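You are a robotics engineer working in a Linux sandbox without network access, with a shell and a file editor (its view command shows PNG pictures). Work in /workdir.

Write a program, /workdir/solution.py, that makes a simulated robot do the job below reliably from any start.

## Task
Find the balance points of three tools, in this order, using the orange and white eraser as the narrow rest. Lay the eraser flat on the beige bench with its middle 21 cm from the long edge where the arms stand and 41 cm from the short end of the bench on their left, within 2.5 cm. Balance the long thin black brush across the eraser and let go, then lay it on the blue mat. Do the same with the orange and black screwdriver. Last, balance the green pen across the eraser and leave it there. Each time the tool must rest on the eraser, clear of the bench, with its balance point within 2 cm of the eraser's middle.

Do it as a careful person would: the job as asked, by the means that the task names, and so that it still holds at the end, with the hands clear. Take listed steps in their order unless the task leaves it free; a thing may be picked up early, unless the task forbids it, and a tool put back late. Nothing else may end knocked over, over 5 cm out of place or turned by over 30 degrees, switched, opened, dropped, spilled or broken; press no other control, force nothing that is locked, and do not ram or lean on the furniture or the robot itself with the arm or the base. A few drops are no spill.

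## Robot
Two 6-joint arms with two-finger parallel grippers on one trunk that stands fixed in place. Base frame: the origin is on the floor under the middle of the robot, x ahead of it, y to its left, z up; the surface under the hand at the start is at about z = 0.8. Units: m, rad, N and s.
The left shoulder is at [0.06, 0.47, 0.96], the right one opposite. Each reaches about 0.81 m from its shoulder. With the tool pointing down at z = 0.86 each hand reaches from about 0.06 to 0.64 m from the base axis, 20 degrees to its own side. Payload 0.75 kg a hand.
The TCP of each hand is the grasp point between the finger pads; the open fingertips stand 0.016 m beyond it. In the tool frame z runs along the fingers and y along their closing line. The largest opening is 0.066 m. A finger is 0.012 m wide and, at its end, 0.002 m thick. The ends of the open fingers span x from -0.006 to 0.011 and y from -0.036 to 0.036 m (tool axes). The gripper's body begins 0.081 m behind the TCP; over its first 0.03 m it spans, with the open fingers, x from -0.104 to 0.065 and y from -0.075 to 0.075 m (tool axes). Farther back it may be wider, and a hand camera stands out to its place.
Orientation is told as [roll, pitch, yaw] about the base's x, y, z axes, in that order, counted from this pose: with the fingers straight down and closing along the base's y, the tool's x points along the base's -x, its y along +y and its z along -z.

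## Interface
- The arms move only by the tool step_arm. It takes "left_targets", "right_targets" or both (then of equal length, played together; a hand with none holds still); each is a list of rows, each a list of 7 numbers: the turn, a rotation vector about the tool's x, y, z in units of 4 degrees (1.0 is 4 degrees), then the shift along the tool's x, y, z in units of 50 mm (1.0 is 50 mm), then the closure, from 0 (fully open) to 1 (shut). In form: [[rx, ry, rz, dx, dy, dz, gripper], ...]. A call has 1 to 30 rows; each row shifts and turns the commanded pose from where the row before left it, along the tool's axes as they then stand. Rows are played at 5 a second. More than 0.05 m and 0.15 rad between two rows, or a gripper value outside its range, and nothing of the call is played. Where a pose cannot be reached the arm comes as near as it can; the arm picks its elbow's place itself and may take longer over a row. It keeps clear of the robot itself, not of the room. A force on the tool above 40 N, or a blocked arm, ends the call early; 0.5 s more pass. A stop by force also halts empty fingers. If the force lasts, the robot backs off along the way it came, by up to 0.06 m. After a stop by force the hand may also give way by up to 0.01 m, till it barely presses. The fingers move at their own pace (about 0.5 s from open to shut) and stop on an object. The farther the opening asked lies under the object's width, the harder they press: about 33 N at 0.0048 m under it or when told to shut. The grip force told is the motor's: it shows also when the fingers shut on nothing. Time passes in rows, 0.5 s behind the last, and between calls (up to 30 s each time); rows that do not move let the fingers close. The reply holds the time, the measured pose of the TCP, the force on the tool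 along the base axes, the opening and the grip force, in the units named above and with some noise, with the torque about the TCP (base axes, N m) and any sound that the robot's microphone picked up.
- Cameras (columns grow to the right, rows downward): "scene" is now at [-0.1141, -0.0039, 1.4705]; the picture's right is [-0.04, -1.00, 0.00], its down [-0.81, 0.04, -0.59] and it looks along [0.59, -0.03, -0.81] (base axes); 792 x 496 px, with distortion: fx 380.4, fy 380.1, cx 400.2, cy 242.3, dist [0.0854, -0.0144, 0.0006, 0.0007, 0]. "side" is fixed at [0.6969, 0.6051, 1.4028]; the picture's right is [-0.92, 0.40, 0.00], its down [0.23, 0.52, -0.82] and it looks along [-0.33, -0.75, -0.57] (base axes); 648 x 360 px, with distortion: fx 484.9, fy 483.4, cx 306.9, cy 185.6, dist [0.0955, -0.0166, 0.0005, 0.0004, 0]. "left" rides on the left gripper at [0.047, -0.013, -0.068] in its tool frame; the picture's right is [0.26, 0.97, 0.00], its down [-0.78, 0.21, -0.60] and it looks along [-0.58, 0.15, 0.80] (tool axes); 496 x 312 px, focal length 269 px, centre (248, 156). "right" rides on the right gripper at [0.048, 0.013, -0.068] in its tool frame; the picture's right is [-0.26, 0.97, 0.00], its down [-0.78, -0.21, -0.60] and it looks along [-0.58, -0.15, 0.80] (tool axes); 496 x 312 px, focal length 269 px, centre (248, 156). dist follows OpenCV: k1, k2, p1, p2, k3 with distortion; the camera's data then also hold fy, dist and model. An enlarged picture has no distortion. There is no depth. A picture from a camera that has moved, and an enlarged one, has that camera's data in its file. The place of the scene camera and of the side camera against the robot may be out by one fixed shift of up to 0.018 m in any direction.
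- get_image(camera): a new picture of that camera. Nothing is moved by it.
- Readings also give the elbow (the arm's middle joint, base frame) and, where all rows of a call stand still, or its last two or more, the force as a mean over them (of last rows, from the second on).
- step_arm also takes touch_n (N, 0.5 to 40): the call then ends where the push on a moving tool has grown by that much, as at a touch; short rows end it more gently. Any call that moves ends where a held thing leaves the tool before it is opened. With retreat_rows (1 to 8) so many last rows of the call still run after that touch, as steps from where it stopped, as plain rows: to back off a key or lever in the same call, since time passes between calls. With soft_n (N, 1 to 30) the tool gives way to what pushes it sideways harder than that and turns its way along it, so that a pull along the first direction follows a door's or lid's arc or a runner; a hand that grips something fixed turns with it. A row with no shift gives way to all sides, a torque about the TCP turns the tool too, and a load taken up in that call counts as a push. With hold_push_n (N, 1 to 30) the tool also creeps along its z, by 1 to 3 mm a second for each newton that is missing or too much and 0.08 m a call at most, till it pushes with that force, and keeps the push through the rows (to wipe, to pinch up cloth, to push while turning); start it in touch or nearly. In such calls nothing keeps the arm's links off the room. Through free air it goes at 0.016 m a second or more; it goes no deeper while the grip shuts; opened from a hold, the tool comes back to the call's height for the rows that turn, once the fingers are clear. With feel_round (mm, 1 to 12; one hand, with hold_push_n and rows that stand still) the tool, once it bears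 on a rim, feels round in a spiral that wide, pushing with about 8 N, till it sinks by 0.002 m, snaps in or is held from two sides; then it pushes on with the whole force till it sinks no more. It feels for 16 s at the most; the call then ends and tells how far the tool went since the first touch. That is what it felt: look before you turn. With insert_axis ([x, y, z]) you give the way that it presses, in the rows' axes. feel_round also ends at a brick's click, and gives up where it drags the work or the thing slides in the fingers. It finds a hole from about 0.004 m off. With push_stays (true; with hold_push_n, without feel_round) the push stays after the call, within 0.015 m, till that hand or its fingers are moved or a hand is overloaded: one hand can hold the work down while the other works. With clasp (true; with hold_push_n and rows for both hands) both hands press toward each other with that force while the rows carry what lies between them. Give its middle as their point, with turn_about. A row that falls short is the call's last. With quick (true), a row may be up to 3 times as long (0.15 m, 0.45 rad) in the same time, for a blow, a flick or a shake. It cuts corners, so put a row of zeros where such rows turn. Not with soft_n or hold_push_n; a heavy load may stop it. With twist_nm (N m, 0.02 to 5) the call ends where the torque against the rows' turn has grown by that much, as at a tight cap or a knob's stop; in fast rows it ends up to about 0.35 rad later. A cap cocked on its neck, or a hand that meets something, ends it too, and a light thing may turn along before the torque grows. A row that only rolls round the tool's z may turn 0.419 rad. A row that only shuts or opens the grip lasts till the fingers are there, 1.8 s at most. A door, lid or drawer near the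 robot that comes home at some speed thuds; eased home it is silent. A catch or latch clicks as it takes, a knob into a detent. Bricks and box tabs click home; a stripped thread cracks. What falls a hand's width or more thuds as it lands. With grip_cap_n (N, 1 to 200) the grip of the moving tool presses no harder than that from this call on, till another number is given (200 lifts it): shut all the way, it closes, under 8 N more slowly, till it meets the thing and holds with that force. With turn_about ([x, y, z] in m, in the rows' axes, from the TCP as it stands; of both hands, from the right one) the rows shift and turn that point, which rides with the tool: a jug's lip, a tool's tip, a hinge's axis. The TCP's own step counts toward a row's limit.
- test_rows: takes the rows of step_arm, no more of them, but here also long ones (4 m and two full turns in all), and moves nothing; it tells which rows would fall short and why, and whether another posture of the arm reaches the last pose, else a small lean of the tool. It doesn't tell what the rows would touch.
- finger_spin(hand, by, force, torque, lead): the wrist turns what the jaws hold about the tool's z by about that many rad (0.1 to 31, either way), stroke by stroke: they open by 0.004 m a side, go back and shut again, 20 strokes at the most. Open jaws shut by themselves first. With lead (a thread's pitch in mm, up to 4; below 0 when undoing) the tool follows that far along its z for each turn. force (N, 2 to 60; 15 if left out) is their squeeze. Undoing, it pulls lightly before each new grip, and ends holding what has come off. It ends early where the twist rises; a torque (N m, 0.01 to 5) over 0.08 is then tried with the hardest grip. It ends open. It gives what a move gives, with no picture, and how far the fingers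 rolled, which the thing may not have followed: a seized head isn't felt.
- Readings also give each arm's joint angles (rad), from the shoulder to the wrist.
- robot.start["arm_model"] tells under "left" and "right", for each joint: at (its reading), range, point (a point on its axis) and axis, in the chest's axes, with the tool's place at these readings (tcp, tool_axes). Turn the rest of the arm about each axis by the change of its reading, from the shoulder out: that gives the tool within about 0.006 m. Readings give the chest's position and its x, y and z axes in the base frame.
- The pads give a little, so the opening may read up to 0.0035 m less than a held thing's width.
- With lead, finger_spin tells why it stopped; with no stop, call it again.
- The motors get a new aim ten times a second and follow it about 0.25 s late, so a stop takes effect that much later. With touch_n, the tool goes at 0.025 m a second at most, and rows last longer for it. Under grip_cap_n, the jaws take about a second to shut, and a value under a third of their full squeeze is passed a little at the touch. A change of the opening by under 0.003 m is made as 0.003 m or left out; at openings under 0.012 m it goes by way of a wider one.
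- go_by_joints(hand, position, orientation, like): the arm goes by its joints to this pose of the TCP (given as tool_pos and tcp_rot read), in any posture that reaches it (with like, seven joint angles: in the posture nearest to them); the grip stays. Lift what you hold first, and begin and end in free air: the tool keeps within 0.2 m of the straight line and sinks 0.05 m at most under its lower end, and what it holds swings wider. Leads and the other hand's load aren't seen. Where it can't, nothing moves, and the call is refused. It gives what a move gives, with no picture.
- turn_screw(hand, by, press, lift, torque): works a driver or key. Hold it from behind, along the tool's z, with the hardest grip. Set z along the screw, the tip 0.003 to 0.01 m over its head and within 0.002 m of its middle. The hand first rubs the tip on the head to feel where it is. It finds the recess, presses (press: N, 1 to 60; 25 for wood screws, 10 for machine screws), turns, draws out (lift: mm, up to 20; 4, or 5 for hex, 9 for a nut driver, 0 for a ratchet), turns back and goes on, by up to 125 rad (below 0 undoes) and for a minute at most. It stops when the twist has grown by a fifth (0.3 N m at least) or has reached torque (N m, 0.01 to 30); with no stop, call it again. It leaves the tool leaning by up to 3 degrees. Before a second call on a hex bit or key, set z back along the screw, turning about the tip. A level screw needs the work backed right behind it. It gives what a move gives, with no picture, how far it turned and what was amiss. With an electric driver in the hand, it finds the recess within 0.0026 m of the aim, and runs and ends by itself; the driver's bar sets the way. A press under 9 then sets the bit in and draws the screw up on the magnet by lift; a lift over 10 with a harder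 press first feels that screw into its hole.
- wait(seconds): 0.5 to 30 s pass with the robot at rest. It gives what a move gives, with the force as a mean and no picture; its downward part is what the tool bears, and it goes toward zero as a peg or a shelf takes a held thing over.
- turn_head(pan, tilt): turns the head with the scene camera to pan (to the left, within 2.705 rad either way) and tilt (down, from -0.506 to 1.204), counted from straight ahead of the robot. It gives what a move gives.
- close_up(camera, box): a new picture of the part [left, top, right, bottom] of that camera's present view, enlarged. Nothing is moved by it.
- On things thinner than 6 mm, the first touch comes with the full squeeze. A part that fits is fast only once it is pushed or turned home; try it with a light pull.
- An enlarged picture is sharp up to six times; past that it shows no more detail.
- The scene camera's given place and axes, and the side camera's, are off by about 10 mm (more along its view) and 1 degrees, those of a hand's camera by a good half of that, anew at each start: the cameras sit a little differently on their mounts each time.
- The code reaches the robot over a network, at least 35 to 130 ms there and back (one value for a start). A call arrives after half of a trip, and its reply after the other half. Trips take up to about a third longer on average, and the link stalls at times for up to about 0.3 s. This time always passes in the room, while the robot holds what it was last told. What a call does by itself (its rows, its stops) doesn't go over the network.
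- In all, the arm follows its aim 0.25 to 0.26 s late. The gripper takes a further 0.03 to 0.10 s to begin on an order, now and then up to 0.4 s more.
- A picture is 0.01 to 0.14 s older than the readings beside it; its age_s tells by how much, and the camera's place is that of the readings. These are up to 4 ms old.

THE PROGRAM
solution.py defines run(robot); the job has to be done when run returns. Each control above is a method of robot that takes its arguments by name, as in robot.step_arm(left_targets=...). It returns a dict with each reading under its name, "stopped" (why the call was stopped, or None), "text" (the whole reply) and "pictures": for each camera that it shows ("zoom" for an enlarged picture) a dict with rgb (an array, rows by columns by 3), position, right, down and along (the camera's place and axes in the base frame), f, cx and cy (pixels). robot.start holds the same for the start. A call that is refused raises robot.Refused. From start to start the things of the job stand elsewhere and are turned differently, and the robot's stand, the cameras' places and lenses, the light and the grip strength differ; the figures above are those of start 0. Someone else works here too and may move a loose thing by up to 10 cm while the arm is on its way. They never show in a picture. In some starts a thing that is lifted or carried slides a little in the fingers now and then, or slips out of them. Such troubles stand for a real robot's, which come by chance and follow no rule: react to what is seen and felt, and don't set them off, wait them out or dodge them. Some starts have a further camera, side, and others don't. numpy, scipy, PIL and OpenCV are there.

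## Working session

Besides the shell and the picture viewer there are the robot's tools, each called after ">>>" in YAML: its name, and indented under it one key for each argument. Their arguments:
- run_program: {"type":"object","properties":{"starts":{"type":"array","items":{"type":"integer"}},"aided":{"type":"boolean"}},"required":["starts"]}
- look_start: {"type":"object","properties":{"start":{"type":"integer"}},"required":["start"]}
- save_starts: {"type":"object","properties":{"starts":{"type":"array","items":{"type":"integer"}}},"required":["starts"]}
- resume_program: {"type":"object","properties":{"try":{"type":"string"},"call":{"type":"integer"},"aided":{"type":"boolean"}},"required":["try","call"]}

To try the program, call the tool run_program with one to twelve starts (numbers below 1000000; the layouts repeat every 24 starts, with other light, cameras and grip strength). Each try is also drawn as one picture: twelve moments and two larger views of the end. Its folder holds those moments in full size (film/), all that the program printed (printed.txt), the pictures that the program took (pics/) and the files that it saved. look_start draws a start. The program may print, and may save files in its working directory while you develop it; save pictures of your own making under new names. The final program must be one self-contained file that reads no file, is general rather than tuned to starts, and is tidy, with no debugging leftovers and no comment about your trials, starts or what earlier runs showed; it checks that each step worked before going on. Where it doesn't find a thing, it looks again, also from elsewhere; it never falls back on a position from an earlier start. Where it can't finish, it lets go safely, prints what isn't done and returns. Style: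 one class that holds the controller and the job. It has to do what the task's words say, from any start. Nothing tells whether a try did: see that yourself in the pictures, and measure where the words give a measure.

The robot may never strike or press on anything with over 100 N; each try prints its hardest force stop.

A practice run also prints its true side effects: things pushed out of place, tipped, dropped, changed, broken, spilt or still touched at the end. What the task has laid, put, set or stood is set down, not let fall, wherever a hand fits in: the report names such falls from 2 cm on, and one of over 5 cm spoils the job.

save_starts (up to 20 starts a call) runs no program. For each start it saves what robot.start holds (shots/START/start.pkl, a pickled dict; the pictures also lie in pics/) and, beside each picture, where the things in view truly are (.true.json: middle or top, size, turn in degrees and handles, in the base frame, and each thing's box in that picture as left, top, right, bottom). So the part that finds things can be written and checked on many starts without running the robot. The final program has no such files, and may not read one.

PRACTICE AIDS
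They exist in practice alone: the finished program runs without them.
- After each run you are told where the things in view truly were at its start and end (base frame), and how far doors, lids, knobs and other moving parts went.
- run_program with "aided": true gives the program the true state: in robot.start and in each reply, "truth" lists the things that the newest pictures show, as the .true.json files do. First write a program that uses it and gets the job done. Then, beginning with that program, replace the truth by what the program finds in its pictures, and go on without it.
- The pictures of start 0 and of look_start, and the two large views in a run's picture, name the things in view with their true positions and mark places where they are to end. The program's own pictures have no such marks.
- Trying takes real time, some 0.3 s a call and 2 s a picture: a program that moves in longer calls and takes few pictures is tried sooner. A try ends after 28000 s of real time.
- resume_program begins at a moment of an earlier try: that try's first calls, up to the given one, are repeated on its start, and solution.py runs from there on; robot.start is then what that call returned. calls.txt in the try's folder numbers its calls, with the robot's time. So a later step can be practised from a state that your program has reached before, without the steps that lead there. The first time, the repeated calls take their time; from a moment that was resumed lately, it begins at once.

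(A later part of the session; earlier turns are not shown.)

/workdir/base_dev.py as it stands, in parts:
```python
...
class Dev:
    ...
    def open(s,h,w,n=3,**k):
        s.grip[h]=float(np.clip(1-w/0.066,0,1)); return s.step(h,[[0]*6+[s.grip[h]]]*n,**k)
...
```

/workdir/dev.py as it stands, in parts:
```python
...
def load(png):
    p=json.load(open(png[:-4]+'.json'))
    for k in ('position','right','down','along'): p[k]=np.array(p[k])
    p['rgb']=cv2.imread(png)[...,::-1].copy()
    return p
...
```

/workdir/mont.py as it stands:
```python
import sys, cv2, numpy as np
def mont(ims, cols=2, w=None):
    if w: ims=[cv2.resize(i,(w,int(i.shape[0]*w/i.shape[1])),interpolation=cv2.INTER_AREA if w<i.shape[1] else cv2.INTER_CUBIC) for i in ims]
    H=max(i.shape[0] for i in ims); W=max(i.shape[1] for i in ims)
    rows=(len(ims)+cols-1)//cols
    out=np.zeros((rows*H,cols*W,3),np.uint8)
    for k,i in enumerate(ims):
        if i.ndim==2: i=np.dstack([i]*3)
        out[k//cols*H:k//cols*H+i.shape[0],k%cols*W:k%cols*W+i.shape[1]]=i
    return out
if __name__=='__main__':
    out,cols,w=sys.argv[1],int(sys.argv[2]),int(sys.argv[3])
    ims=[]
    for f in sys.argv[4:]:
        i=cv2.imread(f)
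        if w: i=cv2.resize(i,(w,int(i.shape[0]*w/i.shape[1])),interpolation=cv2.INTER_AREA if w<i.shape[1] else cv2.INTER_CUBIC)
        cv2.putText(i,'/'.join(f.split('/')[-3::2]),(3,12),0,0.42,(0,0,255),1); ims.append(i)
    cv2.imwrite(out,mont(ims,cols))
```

>>> run_program:
  starts: [0,1,2,3,8,10]
  aided: true

```text
start 0: the program ran to its end; ended at 131 s after 114 calls; force stops 0; side effects: none; picture: runs/004_start0/film.png
truly, at the start (base frame, m): eraser middle [0.277, -0.063, 0.806], turned 180.0 degrees; test bench top [0.61, -0.55, 0.8], turned 180.0 degrees; flux brush middle [0.401, -0.018, 0.804], turned 180.0 degrees; rework mat top [0.662, -0.111, 0.802], turned 80.0 degrees; cross screwdriver middle [0.321, 0.198, 0.815], turned 180.0 degrees; pen middle [0.441, -0.23, 0.805], turned 180.0 degrees; rework mat middle [0.662, -0.111, 0.801], turned 80.0 degrees
truly, at the end (base frame, m): eraser middle [0.277, -0.063, 0.806], turned 180.0 degrees; test bench top [0.61, -0.55, 0.8], turned 180.0 degrees; flux brush middle [0.401, -0.018, 0.804], turned 180.0 degrees; rework mat top [0.662, -0.111, 0.802], turned 80.0 degrees; cross screwdriver middle [0.321, 0.198, 0.815], turned 180.0 degrees; pen middle [0.441, -0.23, 0.805], turned 180.0 degrees; small board tray middle [0.612, -0.475, 0.832], turned 180.0 degrees
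truly, parts that move: near tester start button slides from 0 (shut) to 4 (open) mm: -0 at the start, -0 to -0 on the way, -0 at the end; near tester power switch turns from 0 (shut) to 90 (open) degrees: 90 at the start, 90 to 90 on the way, 90 at the end
6, 5.1, -5.5] T [0.22, -0.16, 0.0] w 0.0659 0.0  
  39.4 pen      [0.4416, -0.2289, 0.9021] [0.0, -0.405, 0.564] F [12.3, 9.0, -1.1] T [-0.31, 0.34, 0.01] w 0.0659 0.0  
  42.9 eraser   [0.2762, -0.0625, 0.9499] [0.002, 0.004, -0.001] F [-8.8, -16.9, -3.5] T [0.32, -0.18, 0.03] w 0.0659 0.1  
  45.4 eraser   [0.2749, -0.0606, 0.8703] [0.003, 0.0, 0.005] F [0.8, 4.0, 6.0] T [-0.32, 0.17, -0.03] w 0.0659 0.1  
  50.5 eraser   [0.2762, -0.0674, 0.8694] [0.019, 0.016, 2.081] F [1.9, 2.2, -5.7] T [-0.26, 0.27, -0.02] w 0.0659 0.1  
  55.6 eraser   [0.2771, -0.0607, 0.933] [0.009, -0.002, 0.086] F [4.8, 10.9, -4.5] T [0.16, -0.19, -0.04] w 0.0659 0.0  
  59.3 eraser   [0.2767, -0.0619, 0.9037] [-0.003, -0.41, 1.087] F [4.3, 10.1, -1.6] T [-0.14, 0.05, 0.0] w 0.0659 0.1  
  63.0 brush    [0.4014, -0.0182, 0.9528] [0.009, 0.0, -0.003] F [-6.9, -10.2, 0.9] T [-0.18, 0.23, 0.0] w 0.0659 0.0  
  65.5 brush    [0.4005, -0.0214, 0.8619] [-0.012, 0.009, -0.005] F [-11.7, -16.3, -1.9] T [0.36, -0.18, 0.0] w 0.0659 0.0  
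  70.4 brush    [0.4, -0.0185, 0.8734] [0.012, 0.007, 1.923] F [-7.3, -10.4, -6.7] T [0.35, -0.2, -0.04] w 0.0659 0.0  
  75.5 brush    [0.4009, -0.0185, 0.9283] [-0.008, 0.002, -0.084] F [-0.8, -1.4, -8.8] T [0.37, -0.2, 0.03] w 0.0659 0.0  
  79.1 brush    [0.4013, -0.0187, 0.9023] [-0.004, -0.408, 0.923] F [10.0, 11.7, -3.6] T [0.16, -0.07, -0.02] w 0.0659 0.0  
  99.9 screwdriver [0.3221, 0.1972, 0.9458] [0.007, 0.007, 0.002] F [9.9, -10.5, -1.4] T [-0.34, -0.16, 0.01] w 0.0659 0.0  
 102.4 screwdriver [0.3213, 0.1991, 0.8701] [-0.004, -0.002, 0.002] F [2.0, -1.8, 6.0] T [0.29, 0.28, 0.01] w 0.0659 0.0  
 104.7 screwdriver [0.3201, 0.1993, 0.8747] [0.016, 0.007, 0.199] F [-1.5, 2.0, -7.1] T [-0.27, -0.14, 0.03] w 0.0659 0.1  
 109.8 screwdriver [0.3208, 0.1976, 0.9301] [0.002, 0.004, -1.806] F [-0.2, -1.2, -6.9] T [-0.13, -0.01, 0.07] w 0.0659 0.0  
 113.4 screwdriver [0.3223, 0.1977, 0.9025] [0.003, -0.408, -0.81] F [9.9, -7.1, -2.8] T [-0.18, -0.07, 0.07] w 0.0659 0.0  
 116.9 brush    [0.4002, -0.0188, 0.9399] [0.0, -0.449, -0.964] F [-12.5, 18.1, -2.6] T [-0.25, -0.04, 0.03] w 0.0659 0.0  
 119.2 brush    [0.4002, -0.0184, 0.8871] [0.002, -0.452, -0.96] F [2.5, -3.3, 3.7] T [0.11, 0.16, 0.0] w 0.0659 0.1  
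 122.1 eraser   [0.2763, -0.0642, 0.9462] [0.0, -0.461, -1.187] F [6.4, -14.8, -1.8] T [0.3, 0.09, -0.03] w 0.0659 0.1  
 124.4 eraser   [0.2747, -0.0633, 0.8896] [0.001, -0.447, -1.188] F [-2.9, 10.7, 1.2] T [-0.31, -0.1, -0.06] w 0.0659 0.0

start 1: the program ran to its end; ended at 141 s after 123 calls; force stops 0; side effects: none; picture: runs/004_start1/film.png
truly, at the start (base frame, m): eraser middle [0.348, -0.079, 0.806], turned 180.0 degrees; test bench top [0.61, -0.6, 0.8], turned 180.0 degrees; flux brush middle [0.36, 0.01, 0.804], turned 180.0 degrees; rework mat top [0.624, -0.1, 0.802], turned 153.0 degrees; cross screwdriver middle [0.4, 0.247, 0.815], turned 180.0 degrees; pen middle [0.277, -0.381, 0.805], turned 180.0 degrees; rework mat middle [0.624, -0.1, 0.801], turned 153.0 degrees
truly, at the end (base frame, m): eraser middle [0.348, -0.079, 0.806], turned 180.0 degrees; test bench top [0.61, -0.6, 0.8], turned 180.0 degrees; flux brush middle [0.36, 0.01, 0.804], turned 180.0 degrees; rework mat top [0.624, -0.1, 0.802], turned 153.0 degrees; cross screwdriver middle [0.4, 0.247, 0.815], turned 180.0 degrees; pen middle [0.358, -0.406, 0.805], turned -179.0 degrees; small board tray middle [0.612, -0.525, 0.832], turned 180.0 degrees
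  [0.3468, -0.0792, 0.8677] [0.0, 0.0, 0.003] F [1.9, 2.6, 3.9] T [-0.21, 0.04, 0.0] w 0.066 0.1  
  48.7 eraser   [0.347, -0.0793, 0.8731] [0.013, 0.005, 1.939] F [-5.2, -4.7, -6.4] T [0.25, -0.14, -0.04] w 0.066 0.1  
  53.8 eraser   [0.3489, -0.0785, 0.9305] [-0.002, 0.0, -0.07] F [-0.3, -0.8, -10.0] T [0.22, -0.28, 0.07] w 0.066 0.1  
  57.4 eraser   [0.3485, -0.078, 0.9036] [0.0, -0.408, 0.937] F [8.5, 12.9, -0.9] T [-0.22, 0.28, -0.05] w 0.066 0.0  
  60.9 brush    [0.36, 0.0101, 0.9509] [-0.001, 0.002, -0.001] F [-16.8, -28.4, -7.1] T [0.16, -0.25, 0.04] w 0.066 0.0  
  63.4 brush    [0.3593, 0.0096, 0.8642] [-0.005, 0.003, -0.002] F [7.5, 11.9, 3.6] T [-0.37, 0.1, 0.02] w 0.066 0.0  
  68.5 brush    [0.3588, 0.0094, 0.875] [0.014, 0.007, 2.014] F [-5.0, -7.5, -7.7] T [0.38, -0.07, -0.06] w 0.066 0.0  
  73.6 brush    [0.36, 0.0096, 0.9324] [0.0, -0.004, 0.01] F [-4.6, -9.1, -8.5] T [0.27, -0.22, 0.04] w 0.066 0.1  
  77.3 brush    [0.3596, 0.0098, 0.8995] [-0.002, -0.401, 1.014] F [10.2, 19.5, -0.9] T [-0.36, 0.08, 0.01] w 0.066 0.1  
  98.8 screwdriver [0.4, 0.2462, 0.9495] [-0.002, 0.005, 0.004] F [13.3, -10.1, 1.4] T [0.17, 0.31, 0.0] w 0.066 0.1  
 101.3 screwdriver [0.4008, 0.2476, 0.8697] [-0.005, -0.009, -0.002] F [1.5, -1.2, 6.0] T [0.18, 0.41, 0.06] w 0.066 0.0  
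 104.0 screwdriver [0.3984, 0.2486, 0.8742] [0.017, 0.009, 0.419] F [-1.5, 2.0, -5.5] T [0.22, 0.15, -0.08] w 0.066 0.0  
 109.0 screwdriver [0.3998, 0.2462, 0.93] [0.003, 0.0, -1.581] F [1.5, -2.5, -6.6] T [-0.1, -0.05, 0.01] w 0.066 0.0  
 112.7 screwdriver [0.4013, 0.2465, 0.9042] [0.004, -0.41, -0.578] F [7.9, -4.0, 1.7] T [0.24, 0.43, 0.04] w 0.066 0.1  
 116.5 brush    [0.3595, 0.01, 0.9507] [0.0, -0.005, 0.0] F [-14.1, 21.9, -5.1] T [-0.08, -0.18, -0.03] w 0.066 0.1  
 119.0 brush    [0.3589, 0.0104, 0.8672] [0.0, 0.005, 0.0] F [-1.1, 1.0, 3.6] T [0.06, 0.14, 0.05] w 0.066 0.0  
 121.0 brush    [0.3602, 0.011, 0.876] [0.01, 0.003, 0.005] F [-7.7, 13.0, -3.6] T [-0.44, -0.16, 0.01] w 0.066 0.2  
 126.1 brush    [0.3604, 0.0105, 0.9275] [-0.003, 0.002, -1.988] F [-0.7, -0.2, -7.0] T [-0.33, -0.33, 0.03] w 0.066 0.0  
 129.8 brush    [0.3597, 0.0097, 0.9027] [0.007, -0.408, -0.991] F [10.1, -14.4, 0.0] T [0.36, 0.35, 0.01] w 0.066 0.1  
 132.4 eraser   [0.3478, -0.0795, 0.9401] [0.0, -0.454, -1.087] F [-10.0, 20.4, -3.3] T [-0.35, -0.3, -0.05] w 0.066 0.1  
 134.7 eraser   [0.3471, -0.0795, 0.8885] [-0.003, -0.449, -1.087] F [2.6, -5.1, 5.3] T [0.47, 0.12, 0.01] w 0.066 0.1

start 2: the program ran to its end; ended at 124 s after 111 calls; force stops 0; side effects: none; picture: runs/004_start2/film.png
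truly, at the start (base frame, m): eraser middle [0.393, 0.002, 0.806], turned 180.0 degrees; test bench top [0.61, -0.55, 0.8], turned 180.0 degrees; flux brush middle [0.445, 0.04, 0.804], turned 180.0 degrees; rework mat top [0.673, -0.186, 0.802], turned 8.0 degrees; cross screwdriver middle [0.325, 0.13, 0.815], turned 180.0 degrees; pen middle [0.432, -0.216, 0.805], turned 180.0 degrees; small board tray middle [0.612, -0.475, 0.832], turned 180.0 degrees; rework mat middle [0.673, -0.186, 0.801], turned 8.0 degrees
truly, at the end (base frame, m): eraser middle [0.393, 0.002, 0.806], turned 180.0 degrees; test bench top [0.61, -0.55, 0.8], turned 180.0 degrees; flux brush middle [0.445, 0.04, 0.804], turned 180.0 degrees; rework mat top [0.673, -0.186, 0.802], turned 8.0 degrees; cross screwdriver middle [0.372, 0.093, 0.815], turned 179.0 degrees; pen middle [0.432, -0.216, 0.805], turned 180.0 degrees; small board tray middle [0.612, -0.475, 0.832], turned 180.0 degrees
truly, parts that move: near tester start button slides from 0 (shut) to 4 (open) mm: -0 at the start, -0 to -0 on the way, -0 at the end; near tester power switch turns from 0 (shut) to 90 (open) degrees: 90 at the start, 90 to 90 on the way, 90 at the end
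8727] [0.016, 0.009, 1.604] F [2.9, 1.8, -7.8] T [0.02, -0.17, 0.0] w 0.066 0.0  
  37.0 pen      [0.432, -0.2156, 0.9316] [0.002, -0.003, -0.403] F [-1.0, -0.7, -8.0] T [0.25, -0.26, -0.06] w 0.066 0.0  
  40.8 pen      [0.4326, -0.2163, 0.9008] [0.004, -0.407, 0.607] F [13.0, 9.4, -2.3] T [-0.27, 0.32, 0.02] w 0.066 0.2  
  44.5 eraser   [0.3922, 0.0025, 0.9406] [-0.002, -0.447, 0.963] F [-10.9, -15.9, -2.3] T [0.19, -0.23, -0.01] w 0.066 0.1  
  46.9 eraser   [0.394, 0.0022, 0.891] [0.0, -0.456, 0.955] F [2.0, 2.5, 5.7] T [-0.32, 0.3, 0.04] w 0.066 0.1  
  49.5 brush    [0.4433, 0.0408, 0.9411] [0.002, -0.44, 0.923] F [-18.4, -22.1, -5.1] T [0.31, -0.24, -0.03] w 0.066 0.1  
  51.9 brush    [0.4456, 0.0397, 0.8874] [0.002, -0.45, 0.923] F [4.1, 6.3, 5.0] T [-0.38, 0.18, 0.02] w 0.066 0.0  
  55.2 screwdriver [0.3255, 0.1305, 0.9395] [0.0, -0.449, 1.152] F [-1.2, -1.9, 2.9] T [-0.33, 0.03, -0.02] w 0.066 0.0  
  57.6 screwdriver [0.3244, 0.1303, 0.8897] [0.002, -0.452, 1.159] F [-0.7, -2.3, 4.3] T [-0.13, -0.01, 0.0] w 0.066 0.1  
  80.6 screwdriver [0.3249, 0.1298, 0.9482] [0.003, 0.002, -0.005] F [-8.4, 11.1, -4.4] T [-0.34, -0.2, 0.01] w 0.066 0.1  
  83.3 screwdriver [0.3249, 0.1291, 0.8701] [-0.003, 0.0, 0.002] F [1.6, -3.7, 5.7] T [0.36, 0.15, -0.02] w 0.066 0.0  
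  85.5 screwdriver [0.3251, 0.1314, 0.8732] [0.016, 0.005, 0.094] F [-2.4, 3.2, -7.7] T [-0.34, -0.2, -0.01] w 0.066 0.0  
  90.8 screwdriver [0.3258, 0.1299, 0.9306] [0.0, -0.002, -1.908] F [5.7, -5.3, -4.3] T [0.25, 0.33, 0.07] w 0.066 0.0  
  94.6 screwdriver [0.3252, 0.1289, 0.9009] [0.0, -0.407, -0.906] F [6.1, -7.9, -4.6] T [-0.29, -0.17, 0.02] w 0.066 0.1  
  97.9 brush    [0.4456, 0.0401, 0.9412] [0.002, -0.447, -0.84] F [-15.1, 15.8, -3.5] T [-0.32, -0.21, -0.02] w 0.066 0.0  
 100.4 brush    [0.4452, 0.0414, 0.8887] [0.002, -0.452, -0.836] F [4.2, -4.2, 5.8] T [0.29, 0.34, 0.02] w 0.066 0.1  
 104.0 eraser   [0.3925, 0.0013, 0.9465] [0.005, 0.005, -0.004] F [-4.4, 5.3, -0.7] T [-0.27, -0.32, 0.01] w 0.066 0.1  
 106.6 eraser   [0.3919, 0.0022, 0.8681] [0.0, 0.002, 0.002] F [20.9, -29.8, -0.5] T [0.28, 0.3, 0.02] w 0.066 0.1  
 108.9 eraser   [0.3932, 0.0027, 0.8845] [-0.004, 0.0, 0.049] F [-0.1, -0.7, -5.7] T [-0.01, 0.09, 0.0] w 0.066 0.0  
 114.1 eraser   [0.3931, 0.0014, 0.9392] [0.02, -0.009, -1.953] F [-0.4, 2.1, -0.4] T [0.03, -0.03, 0.06] w 0.066 0.1  
 118.1 eraser   [0.3932, 0.0019, 0.9007] [0.003, -0.399, -0.955] F [14.5, -18.5, -1.3] T [0.31, 0.29, 0.0] w 0.066 0.1

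start 3: the program ran to its end; ended at 139 s after 123 calls; force stops 0; side effects: none; picture: runs/004_start3/film.png
truly, at the start (base frame, m): eraser middle [0.368, -0.057, 0.806], turned 180.0 degrees; test bench top [0.61, -0.55, 0.8], turned 180.0 degrees; flux brush middle [0.306, 0.007, 0.804], turned 180.0 degrees; rework mat top [0.584, -0.167, 0.802], turned -87.0 degrees; cross screwdriver middle [0.442, 0.086, 0.815], turned 180.0 degrees; pen middle [0.396, -0.323, 0.805], turned 180.0 degrees; rework mat middle [0.584, -0.167, 0.801], turned -87.0 degrees
truly, at the end (base frame, m): eraser middle [0.368, -0.057, 0.806], turned 180.0 degrees; test bench top [0.61, -0.55, 0.8], turned 180.0 degrees; flux brush middle [0.306, 0.007, 0.804], turned 180.0 degrees; rework mat top [0.584, -0.167, 0.802], turned -87.0 degrees; cross screwdriver middle [0.442, 0.086, 0.815], turned 180.0 degrees; pen middle [0.396, -0.323, 0.805], turned 180.0 degrees; small board tray middle [0.612, -0.475, 0.832], turned 180.0 degrees
truly, parts that move: near tester power switch turns from 0 (shut) to 90 (open) degrees: 90 at the start, 90 to 90 on the way, 90 at the end
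, 0.8637] [-0.005, 0.004, 0.0] F [-0.7, 0.2, 1.4] T [0.07, 0.1, -0.05] w 0.066 0.0  
  48.4 eraser   [0.368, -0.0592, 0.8778] [0.009, 0.003, 1.93] F [4.2, 4.8, -7.2] T [0.09, -0.15, -0.02] w 0.066 0.0  
  53.4 eraser   [0.3686, -0.0573, 0.9302] [-0.002, -0.002, -0.075] F [2.7, 2.6, -7.7] T [0.4, -0.1, 0.03] w 0.066 0.0  
  57.1 eraser   [0.3679, -0.0559, 0.9046] [0.0, -0.407, 0.929] F [4.9, 6.6, -3.0] T [0.09, 0.0, -0.06] w 0.066 0.1  
  60.5 brush    [0.3054, 0.0083, 0.9499] [-0.003, -0.002, 0.0] F [-11.4, -22.0, -4.8] T [0.3, -0.21, 0.04] w 0.066 0.0  
  63.1 brush    [0.3056, 0.0058, 0.8639] [-0.004, 0.002, 0.0] F [3.7, 8.4, 2.8] T [-0.38, 0.07, -0.01] w 0.066 0.1  
  68.3 brush    [0.3048, 0.0049, 0.8704] [0.016, 0.007, 2.096] F [-0.7, -2.9, -7.7] T [0.37, -0.08, -0.04] w 0.066 0.1  
  73.3 brush    [0.3073, 0.008, 0.9311] [0.002, -0.004, 0.097] F [13.4, 24.6, 3.2] T [-0.32, 0.19, 0.03] w 0.066 0.1  
  76.9 brush    [0.306, 0.0074, 0.9022] [0.004, -0.405, 1.093] F [6.2, 12.1, -3.5] T [-0.12, 0.18, -0.08] w 0.066 0.1  
  97.7 screwdriver [0.4424, 0.0851, 0.9504] [0.003, 0.005, -0.004] F [-19.7, 19.5, -5.6] T [-0.38, -0.22, -0.01] w 0.066 0.1  
 100.3 screwdriver [0.4418, 0.0863, 0.8687] [-0.003, -0.003, 0.002] F [1.9, -2.9, 6.2] T [0.28, 0.35, 0.01] w 0.066 0.1  
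 102.5 screwdriver [0.4424, 0.0868, 0.8762] [0.003, 0.004, 0.216] F [-13.5, 13.9, -3.2] T [-0.25, -0.36, -0.09] w 0.066 0.0  
 107.6 screwdriver [0.4408, 0.0854, 0.9287] [-0.005, 0.004, -1.793] F [0.6, -1.3, -7.6] T [-0.23, -0.35, 0.02] w 0.066 0.0  
 111.2 screwdriver [0.442, 0.0856, 0.903] [0.0, -0.405, -0.789] F [3.6, -2.3, -7.1] T [-0.34, -0.24, 0.03] w 0.066 0.0  
 114.4 brush    [0.3041, 0.0053, 0.9501] [0.0, -0.005, 0.002] F [-11.9, 20.0, -4.6] T [-0.23, -0.22, -0.01] w 0.066 0.0  
 116.8 brush    [0.3068, 0.0074, 0.8689] [-0.001, 0.003, -0.001] F [1.7, -3.0, 4.8] T [0.28, 0.22, -0.04] w 0.066 0.1  
 118.9 brush    [0.306, 0.0086, 0.8726] [0.01, 0.005, -0.075] F [-2.7, 7.1, -6.3] T [-0.43, -0.12, 0.08] w 0.066 0.1  
 124.0 brush    [0.3057, 0.0058, 0.9327] [0.0, -0.002, -2.089] F [4.9, -10.9, -3.7] T [0.09, 0.0, 0.03] w 0.066 0.2  
 127.7 brush    [0.3053, 0.0068, 0.9033] [0.002, -0.407, -1.082] F [0.3, 0.2, -6.6] T [-0.37, -0.11, 0.0] w 0.066 0.1  
 130.3 eraser   [0.367, -0.0572, 0.9405] [0.0, -0.45, -1.044] F [-12.7, 20.5, -3.2] T [-0.31, -0.1, 0.01] w 0.066 0.0  
 132.6 eraser   [0.3688, -0.0557, 0.8846] [0.002, -0.447, -1.037] F [-4.6, 8.3, 0.4] T [-0.35, -0.13, 0.01] w 0.066 0.0

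start 8: the program ran to its end; ended at 124 s after 108 calls; force stops 0; side effects: none; picture: runs/004_start8/film.png
truly, at the start (base frame, m): eraser middle [0.235, -0.065, 0.806], turned 180.0 degrees; test bench top [0.61, -0.55, 0.8], turned 180.0 degrees; flux brush middle [0.523, 0.048, 0.804], turned 180.0 degrees; rework mat top [0.747, -0.129, 0.802], turned 84.0 degrees; cross screwdriver middle [0.375, 0.134, 0.815], turned 180.0 degrees; pen middle [0.289, -0.286, 0.805], turned 180.0 degrees; small board tray middle [0.612, -0.475, 0.832], turned 180.0 degrees; rework mat middle [0.747, -0.129, 0.801], turned 84.0 degrees
truly, at the end (base frame, m): eraser middle [0.235, -0.065, 0.806], turned 180.0 degrees; test bench top [0.61, -0.55, 0.8], turned 180.0 degrees; flux brush middle [0.523, 0.048, 0.804], turned 180.0 degrees; rework mat top [0.747, -0.129, 0.802], turned 84.0 degrees; cross screwdriver middle [0.375, 0.134, 0.815], turned 180.0 degrees; pen middle [0.289, -0.286, 0.805], turned 180.0 degrees; small board tray middle [0.612, -0.475, 0.832], turned 180.0 degrees
truly, parts that move: near tester start button slides from 0 (shut) to 4 (open) mm: -0 at the start, -0 to -0 on the way, -0 at the end; near tester power switch turns from 0 (shut) to 90 (open) degrees: 90 at the start, 90 to 90 on the way, 90 at the end
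01] F [2.3, 1.6, 7.6] T [-0.28, 0.37, 0.02] w 0.0659 0.2  
  30.2 pen      [0.2872, -0.2873, 0.8767] [0.005, 0.005, 1.682] F [-1.3, -0.9, -11.1] T [0.32, -0.28, -0.05] w 0.0659 0.0  
  35.4 pen      [0.2898, -0.2865, 0.9306] [0.002, 0.002, -0.33] F [1.0, -1.4, -10.1] T [0.36, -0.31, 0.0] w 0.0659 0.1  
  39.2 pen      [0.29, -0.2862, 0.9004] [0.004, -0.407, 0.679] F [10.3, 9.8, -0.7] T [-0.31, 0.3, 0.07] w 0.0659 0.0  
  42.7 eraser   [0.2352, -0.0654, 0.9507] [-0.005, -0.004, -0.002] F [-6.8, -18.4, -4.6] T [0.33, -0.3, 0.07] w 0.0659 0.1  
  45.3 eraser   [0.233, -0.0639, 0.8696] [0.0, 0.005, 0.005] F [1.1, 4.6, 7.8] T [-0.37, 0.26, -0.14] w 0.0659 0.1  
  50.8 eraser   [0.2351, -0.0678, 0.8711] [0.016, 0.014, 2.168] F [-3.1, -4.8, -8.7] T [0.3, -0.21, 0.03] w 0.0659 0.1  
  55.9 eraser   [0.236, -0.0653, 0.9329] [0.002, 0.0, 0.163] F [-0.7, -5.3, -8.7] T [0.44, -0.05, -0.03] w 0.0659 0.1  
  59.7 eraser   [0.2347, -0.0643, 0.9003] [0.003, -0.402, 1.163] F [5.0, 15.4, -3.5] T [0.07, -0.1, 0.03] w 0.0659 0.0  
  80.6 screwdriver [0.3754, 0.1332, 0.9503] [0.002, 0.0, -0.002] F [-3.6, 3.4, 1.5] T [0.04, -0.06, -0.01] w 0.0659 0.1  
  83.1 screwdriver [0.3751, 0.1335, 0.8704] [-0.003, -0.002, 0.005] F [2.7, -3.8, 6.7] T [0.29, 0.4, 0.03] w 0.0659 0.2  
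  85.5 screwdriver [0.3744, 0.1356, 0.8745] [0.012, 0.009, 0.181] F [-0.7, 0.8, -3.3] T [0.15, 0.17, -0.01] w 0.0659 0.1  
  90.7 screwdriver [0.3751, 0.1337, 0.9302] [-0.002, 0.003, -1.819] F [0.2, 0.3, -6.8] T [-0.16, -0.06, 0.07] w 0.0659 0.0  
  94.4 screwdriver [0.3765, 0.1344, 0.9022] [0.005, -0.41, -0.821] F [11.2, -10.6, 0.0] T [0.31, 0.36, 0.01] w 0.0659 0.0  
  97.6 brush    [0.5234, 0.047, 0.9406] [-0.002, -0.452, -0.742] F [-21.9, 18.7, -5.2] T [-0.33, -0.22, 0.04] w 0.0659 0.0  
  99.9 brush    [0.5227, 0.0486, 0.8873] [0.0, -0.447, -0.74] F [-8.3, 6.2, 1.7] T [-0.26, -0.39, -0.02] w 0.0659 0.1  
 104.1 eraser   [0.2354, -0.0662, 0.9473] [0.004, 0.002, 0.004] F [4.9, -17.0, 7.0] T [0.42, 0.05, 0.04] w 0.0659 0.1  
 106.7 eraser   [0.2341, -0.0628, 0.8578] [0.017, 0.005, -0.005] F [10.6, -32.3, -0.6] T [0.38, 0.2, -0.03] w 0.0659 0.0  
 109.1 eraser   [0.2343, -0.0655, 0.8806] [-0.002, 0.002, -0.258] F [-2.9, 5.7, -8.6] T [-0.4, -0.19, -0.02] w 0.0659 0.2  
 114.3 eraser   [0.2354, -0.0649, 0.9387] [0.011, -0.007, -2.257] F [-4.8, 16.3, -8.2] T [-0.36, -0.22, 0.02] w 0.0659 0.1  
 118.0 eraser   [0.2355, -0.0649, 0.9004] [0.004, -0.4, -1.25] F [7.1, -21.9, -0.8] T [0.44, 0.26, 0.04] w 0.0659 0.1

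start 10: the program ran to its end; ended at 124 s after 108 calls; force stops 0; side effects: none; picture: runs/004_start10/film.png
truly, at the start (base frame, m): eraser middle [0.37, 0.101, 0.806], turned -180.0 degrees; test bench top [0.61, -0.45, 0.8], turned -180.0 degrees; flux brush middle [0.333, 0.266, 0.804], turned -180.0 degrees; rework mat top [0.614, 0.103, 0.802], turned -89.0 degrees; cross screwdriver middle [0.458, 0.351, 0.815], turned -180.0 degrees; pen middle [0.304, -0.222, 0.805], turned -180.0 degrees; rework mat middle [0.614, 0.103, 0.801], turned -89.0 degrees; small board tray middle [0.612, -0.375, 0.832], turned 180.0 degrees
truly, at the end (base frame, m): eraser middle [0.27, 0.103, 0.806], turned -180.0 degrees; test bench top [0.61, -0.45, 0.8], turned -180.0 degrees; flux brush middle [0.333, 0.266, 0.804], turned -180.0 degrees; rework mat top [0.614, 0.103, 0.802], turned -89.0 degrees; cross screwdriver middle [0.458, 0.351, 0.815], turned -180.0 degrees; pen middle [0.304, -0.222, 0.805], turned -180.0 degrees; near tester start button middle [0.502, -0.782, 0.931], slid to -0.0 (shut 0.0, open 0.004); near tester reset button middle [0.502, -0.828, 0.931], slid to -0.0 (shut 0.0, open 0.004); near tester power switch middle [0.566, -0.773, 0.936], turned to 90.0 degrees (shut 0.0, open 90.0); small board tray middle [0.612, -0.375, 0.832], turned 180.0 degrees
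truly, parts that move: near tester start button slides from 0 (shut) to 4 (open) mm: -0 at the start, -0 to -0 on the way, -0 at the end; near tester reset button slides from 0 (shut) to 4 (open) mm: -0 at the start, -0 to -0 on the way, -0 at the end; near tester power switch turns from 0 (shut) to 90 (open) degrees: 90 at the start, 90 to 90 on the way, 90 at the end
221, 0.869] [0.004, 0.0, 0.001] F [-1.4, -0.1, 3.0] T [0.16, -0.27, 0.07] w 0.066 0.1  
  31.6 pen      [0.3031, -0.2235, 0.8748] [0.014, 0.01, 1.796] F [0.1, 0.0, -9.0] T [0.04, -0.03, -0.09] w 0.066 0.1  
  36.8 pen      [0.3041, -0.221, 0.9314] [0.004, -0.004, -0.211] F [3.6, 2.7, -6.7] T [-0.02, -0.12, 0.11] w 0.066 0.1  
  40.6 pen      [0.3042, -0.2225, 0.901] [0.004, -0.403, 0.794] F [7.4, 9.9, 0.1] T [-0.33, 0.22, 0.01] w 0.066 0.1  
  45.0 eraser   [0.3708, 0.1009, 0.9414] [-0.002, -0.445, 1.077] F [-14.3, -29.4, -5.3] T [0.29, -0.25, -0.02] w 0.066 0.0  
  47.3 eraser   [0.3679, 0.1009, 0.8818] [0.005, -0.438, 1.075] F [6.7, 12.3, 3.6] T [-0.38, 0.13, -0.02] w 0.066 0.1  
  69.5 screwdriver [0.457, 0.3507, 0.9498] [0.0, 0.002, 0.003] F [-13.8, 2.3, -1.9] T [-0.04, 0.21, 0.07] w 0.0656 0.0  
  72.1 screwdriver [0.4586, 0.3531, 0.8673] [0.0, 0.0, 0.003] F [4.5, 0.1, 4.4] T [0.16, 0.22, -0.03] w 0.0656 0.0  
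  75.2 screwdriver [0.4569, 0.3511, 0.8772] [0.012, 0.004, 0.712] F [-0.6, 0.7, -8.5] T [-0.17, -0.35, -0.01] w 0.0656 0.0  
  80.4 screwdriver [0.4573, 0.3512, 0.9302] [0.0, 0.0, -1.293] F [3.3, -2.7, -4.7] T [0.1, 0.2, 0.02] w 0.0656 0.1  
  84.2 screwdriver [0.4596, 0.3507, 0.9017] [0.003, -0.407, -0.285] F [12.6, -3.5, -3.0] T [-0.09, -0.02, 0.0] w 0.0656 0.1  
  87.4 brush    [0.3321, 0.2649, 0.951] [-0.002, -0.002, 0.0] F [-1.2, 0.5, -7.8] T [-0.08, -0.23, 0.02] w 0.0656 0.1  
  90.0 brush    [0.3326, 0.2672, 0.8696] [0.0, 0.002, -0.002] F [-0.4, 0.8, 5.7] T [0.08, 0.1, 0.01] w 0.0656 0.0  
  92.6 brush    [0.3324, 0.267, 0.8757] [0.01, 0.007, 0.361] F [-0.8, -0.2, -9.8] T [-0.23, -0.34, -0.04] w 0.0656 0.0  
  97.7 brush    [0.3328, 0.2661, 0.9308] [0.004, -0.002, -1.642] F [2.7, -3.5, -5.5] T [0.02, -0.1, 0.01] w 0.0656 0.0  
 101.6 brush    [0.3337, 0.2656, 0.9007] [-0.002, -0.407, -0.644] F [8.3, -5.4, -1.5] T [0.19, 0.25, -0.01] w 0.0656 0.0  
 105.0 eraser   [0.2689, 0.1038, 0.9507] [0.0, 0.0, 0.003] F [-5.6, 11.8, -1.2] T [0.37, 0.12, -0.06] w 0.0656 0.1  
 107.5 eraser   [0.2695, 0.1013, 0.8694] [0.002, 0.002, 0.002] F [1.7, -1.8, 5.4] T [0.13, 0.17, 0.09] w 0.0656 0.0  
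 109.7 eraser   [0.269, 0.1054, 0.8741] [0.012, 0.005, -0.056] F [3.1, -6.7, -7.6] T [-0.38, -0.13, 0.01] w 0.0656 0.0  
 114.9 eraser   [0.2711, 0.1038, 0.9302] [-0.002, 0.002, -2.049] F [3.2, -5.5, -5.1] T [0.35, 0.19, 0.02] w 0.0656 0.0  
 118.7 eraser   [0.2702, 0.1016, 0.9021] [0.002, -0.407, -1.057] F [5.6, -11.7, -3.8] T [-0.08, -0.16, -0.06] w 0.0656 0.0
```

```bash
cd /workdir; ls runs; du -sh runs; df -h .
```

```text
002_start0
003_start0
004_start0
004_start1
004_start10
004_start2
004_start3
004_start8
318M	runs
Filesystem      Size  Used Avail Use% Mounted on
/dev/vda        252G  1.7G   80G   3% /
```

```bash
cd /workdir && python3 -c "
import pickle,cv2,numpy as np
from mont import mont
A=[];B=[];C=[]
for s in (0,1,2,3,8,10):
    L=pickle.load(open(f'runs/004_start{s}/log.pkl','rb'))
    g=lambda e:e['pic']['rgb'][...,::-1].copy()
    A+=[g(e) for e in L if e['tag'] in('corner','mat','eraser')]
    print([ (e['pic']['rgb'].shape,e['pic']['f']) for e in L if e['tag'] in('all','corner','mat','eraser','finger 0.066')], L[1]['pic']['position'])
    V=[e for e in L if e['tag'].startswith('view')]
    B+=[g(V[i]) for i in (0,4,-9,-1)]
    if s in(0,1): C+=[g(e) for e in L if e['tag'].startswith('finger') and e['tag'][-2:]!='25']
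cv2.imwrite('pics/a.png',mont(A,3,520));cv2.imwrite('pics/b.png',mont(B,4,400));cv2.imwrite('pics/c.png',mont(C,4,400))
"
```

```text
[((496, 792, 3), 380.4), ((498, 792, 3), 1903.9), ((498, 792, 3), 1815.8), ((498, 792, 3), 1097.8), ((312, 496, 3), 269.1), ((312, 496, 3), 269.1)] [-0.1141 -0.004   1.4705]
[((496, 792, 3), 310.2), ((498, 792, 3), 2010.2), ((498, 792, 3), 1793.9), ((498, 792, 3), 1095.8), ((312, 496, 3), 269.1), ((312, 496, 3), 269.1)] [-1.0760e-01  8.0000e-04  1.4783e+00]
[((496, 792, 3), 347.9), ((498, 792, 3), 2059.2), ((498, 792, 3), 1790.6), ((498, 792, 3), 1085.2), ((312, 496, 3), 269.1), ((312, 496, 3), 269.1)] [-0.1225 -0.0185  1.4639]
[((496, 792, 3), 299.4), ((498, 792, 3), 2035.6), ((498, 792, 3), 1764.1), ((498, 792, 3), 1079.3), ((312, 496, 3), 269.1), ((312, 496, 3), 269.1)] [-0.1099 -0.0211  1.4783]
[((496, 792, 3), 294.0), ((498, 792, 3), 1870.3), ((498, 792, 3), 1877.3), ((498, 792, 3), 1092.9), ((312, 496, 3), 269.1), ((312, 496, 3), 269.1)] [-0.1198 -0.014   1.4657]
[((496, 792, 3), 374.9), ((498, 792, 3), 2057.6), ((498, 792, 3), 1770.2), ((498, 792, 3), 1125.1), ((312, 496, 3), 269.1), ((312, 496, 3), 269.1)] [-0.1135  0.0239  1.4746]
```

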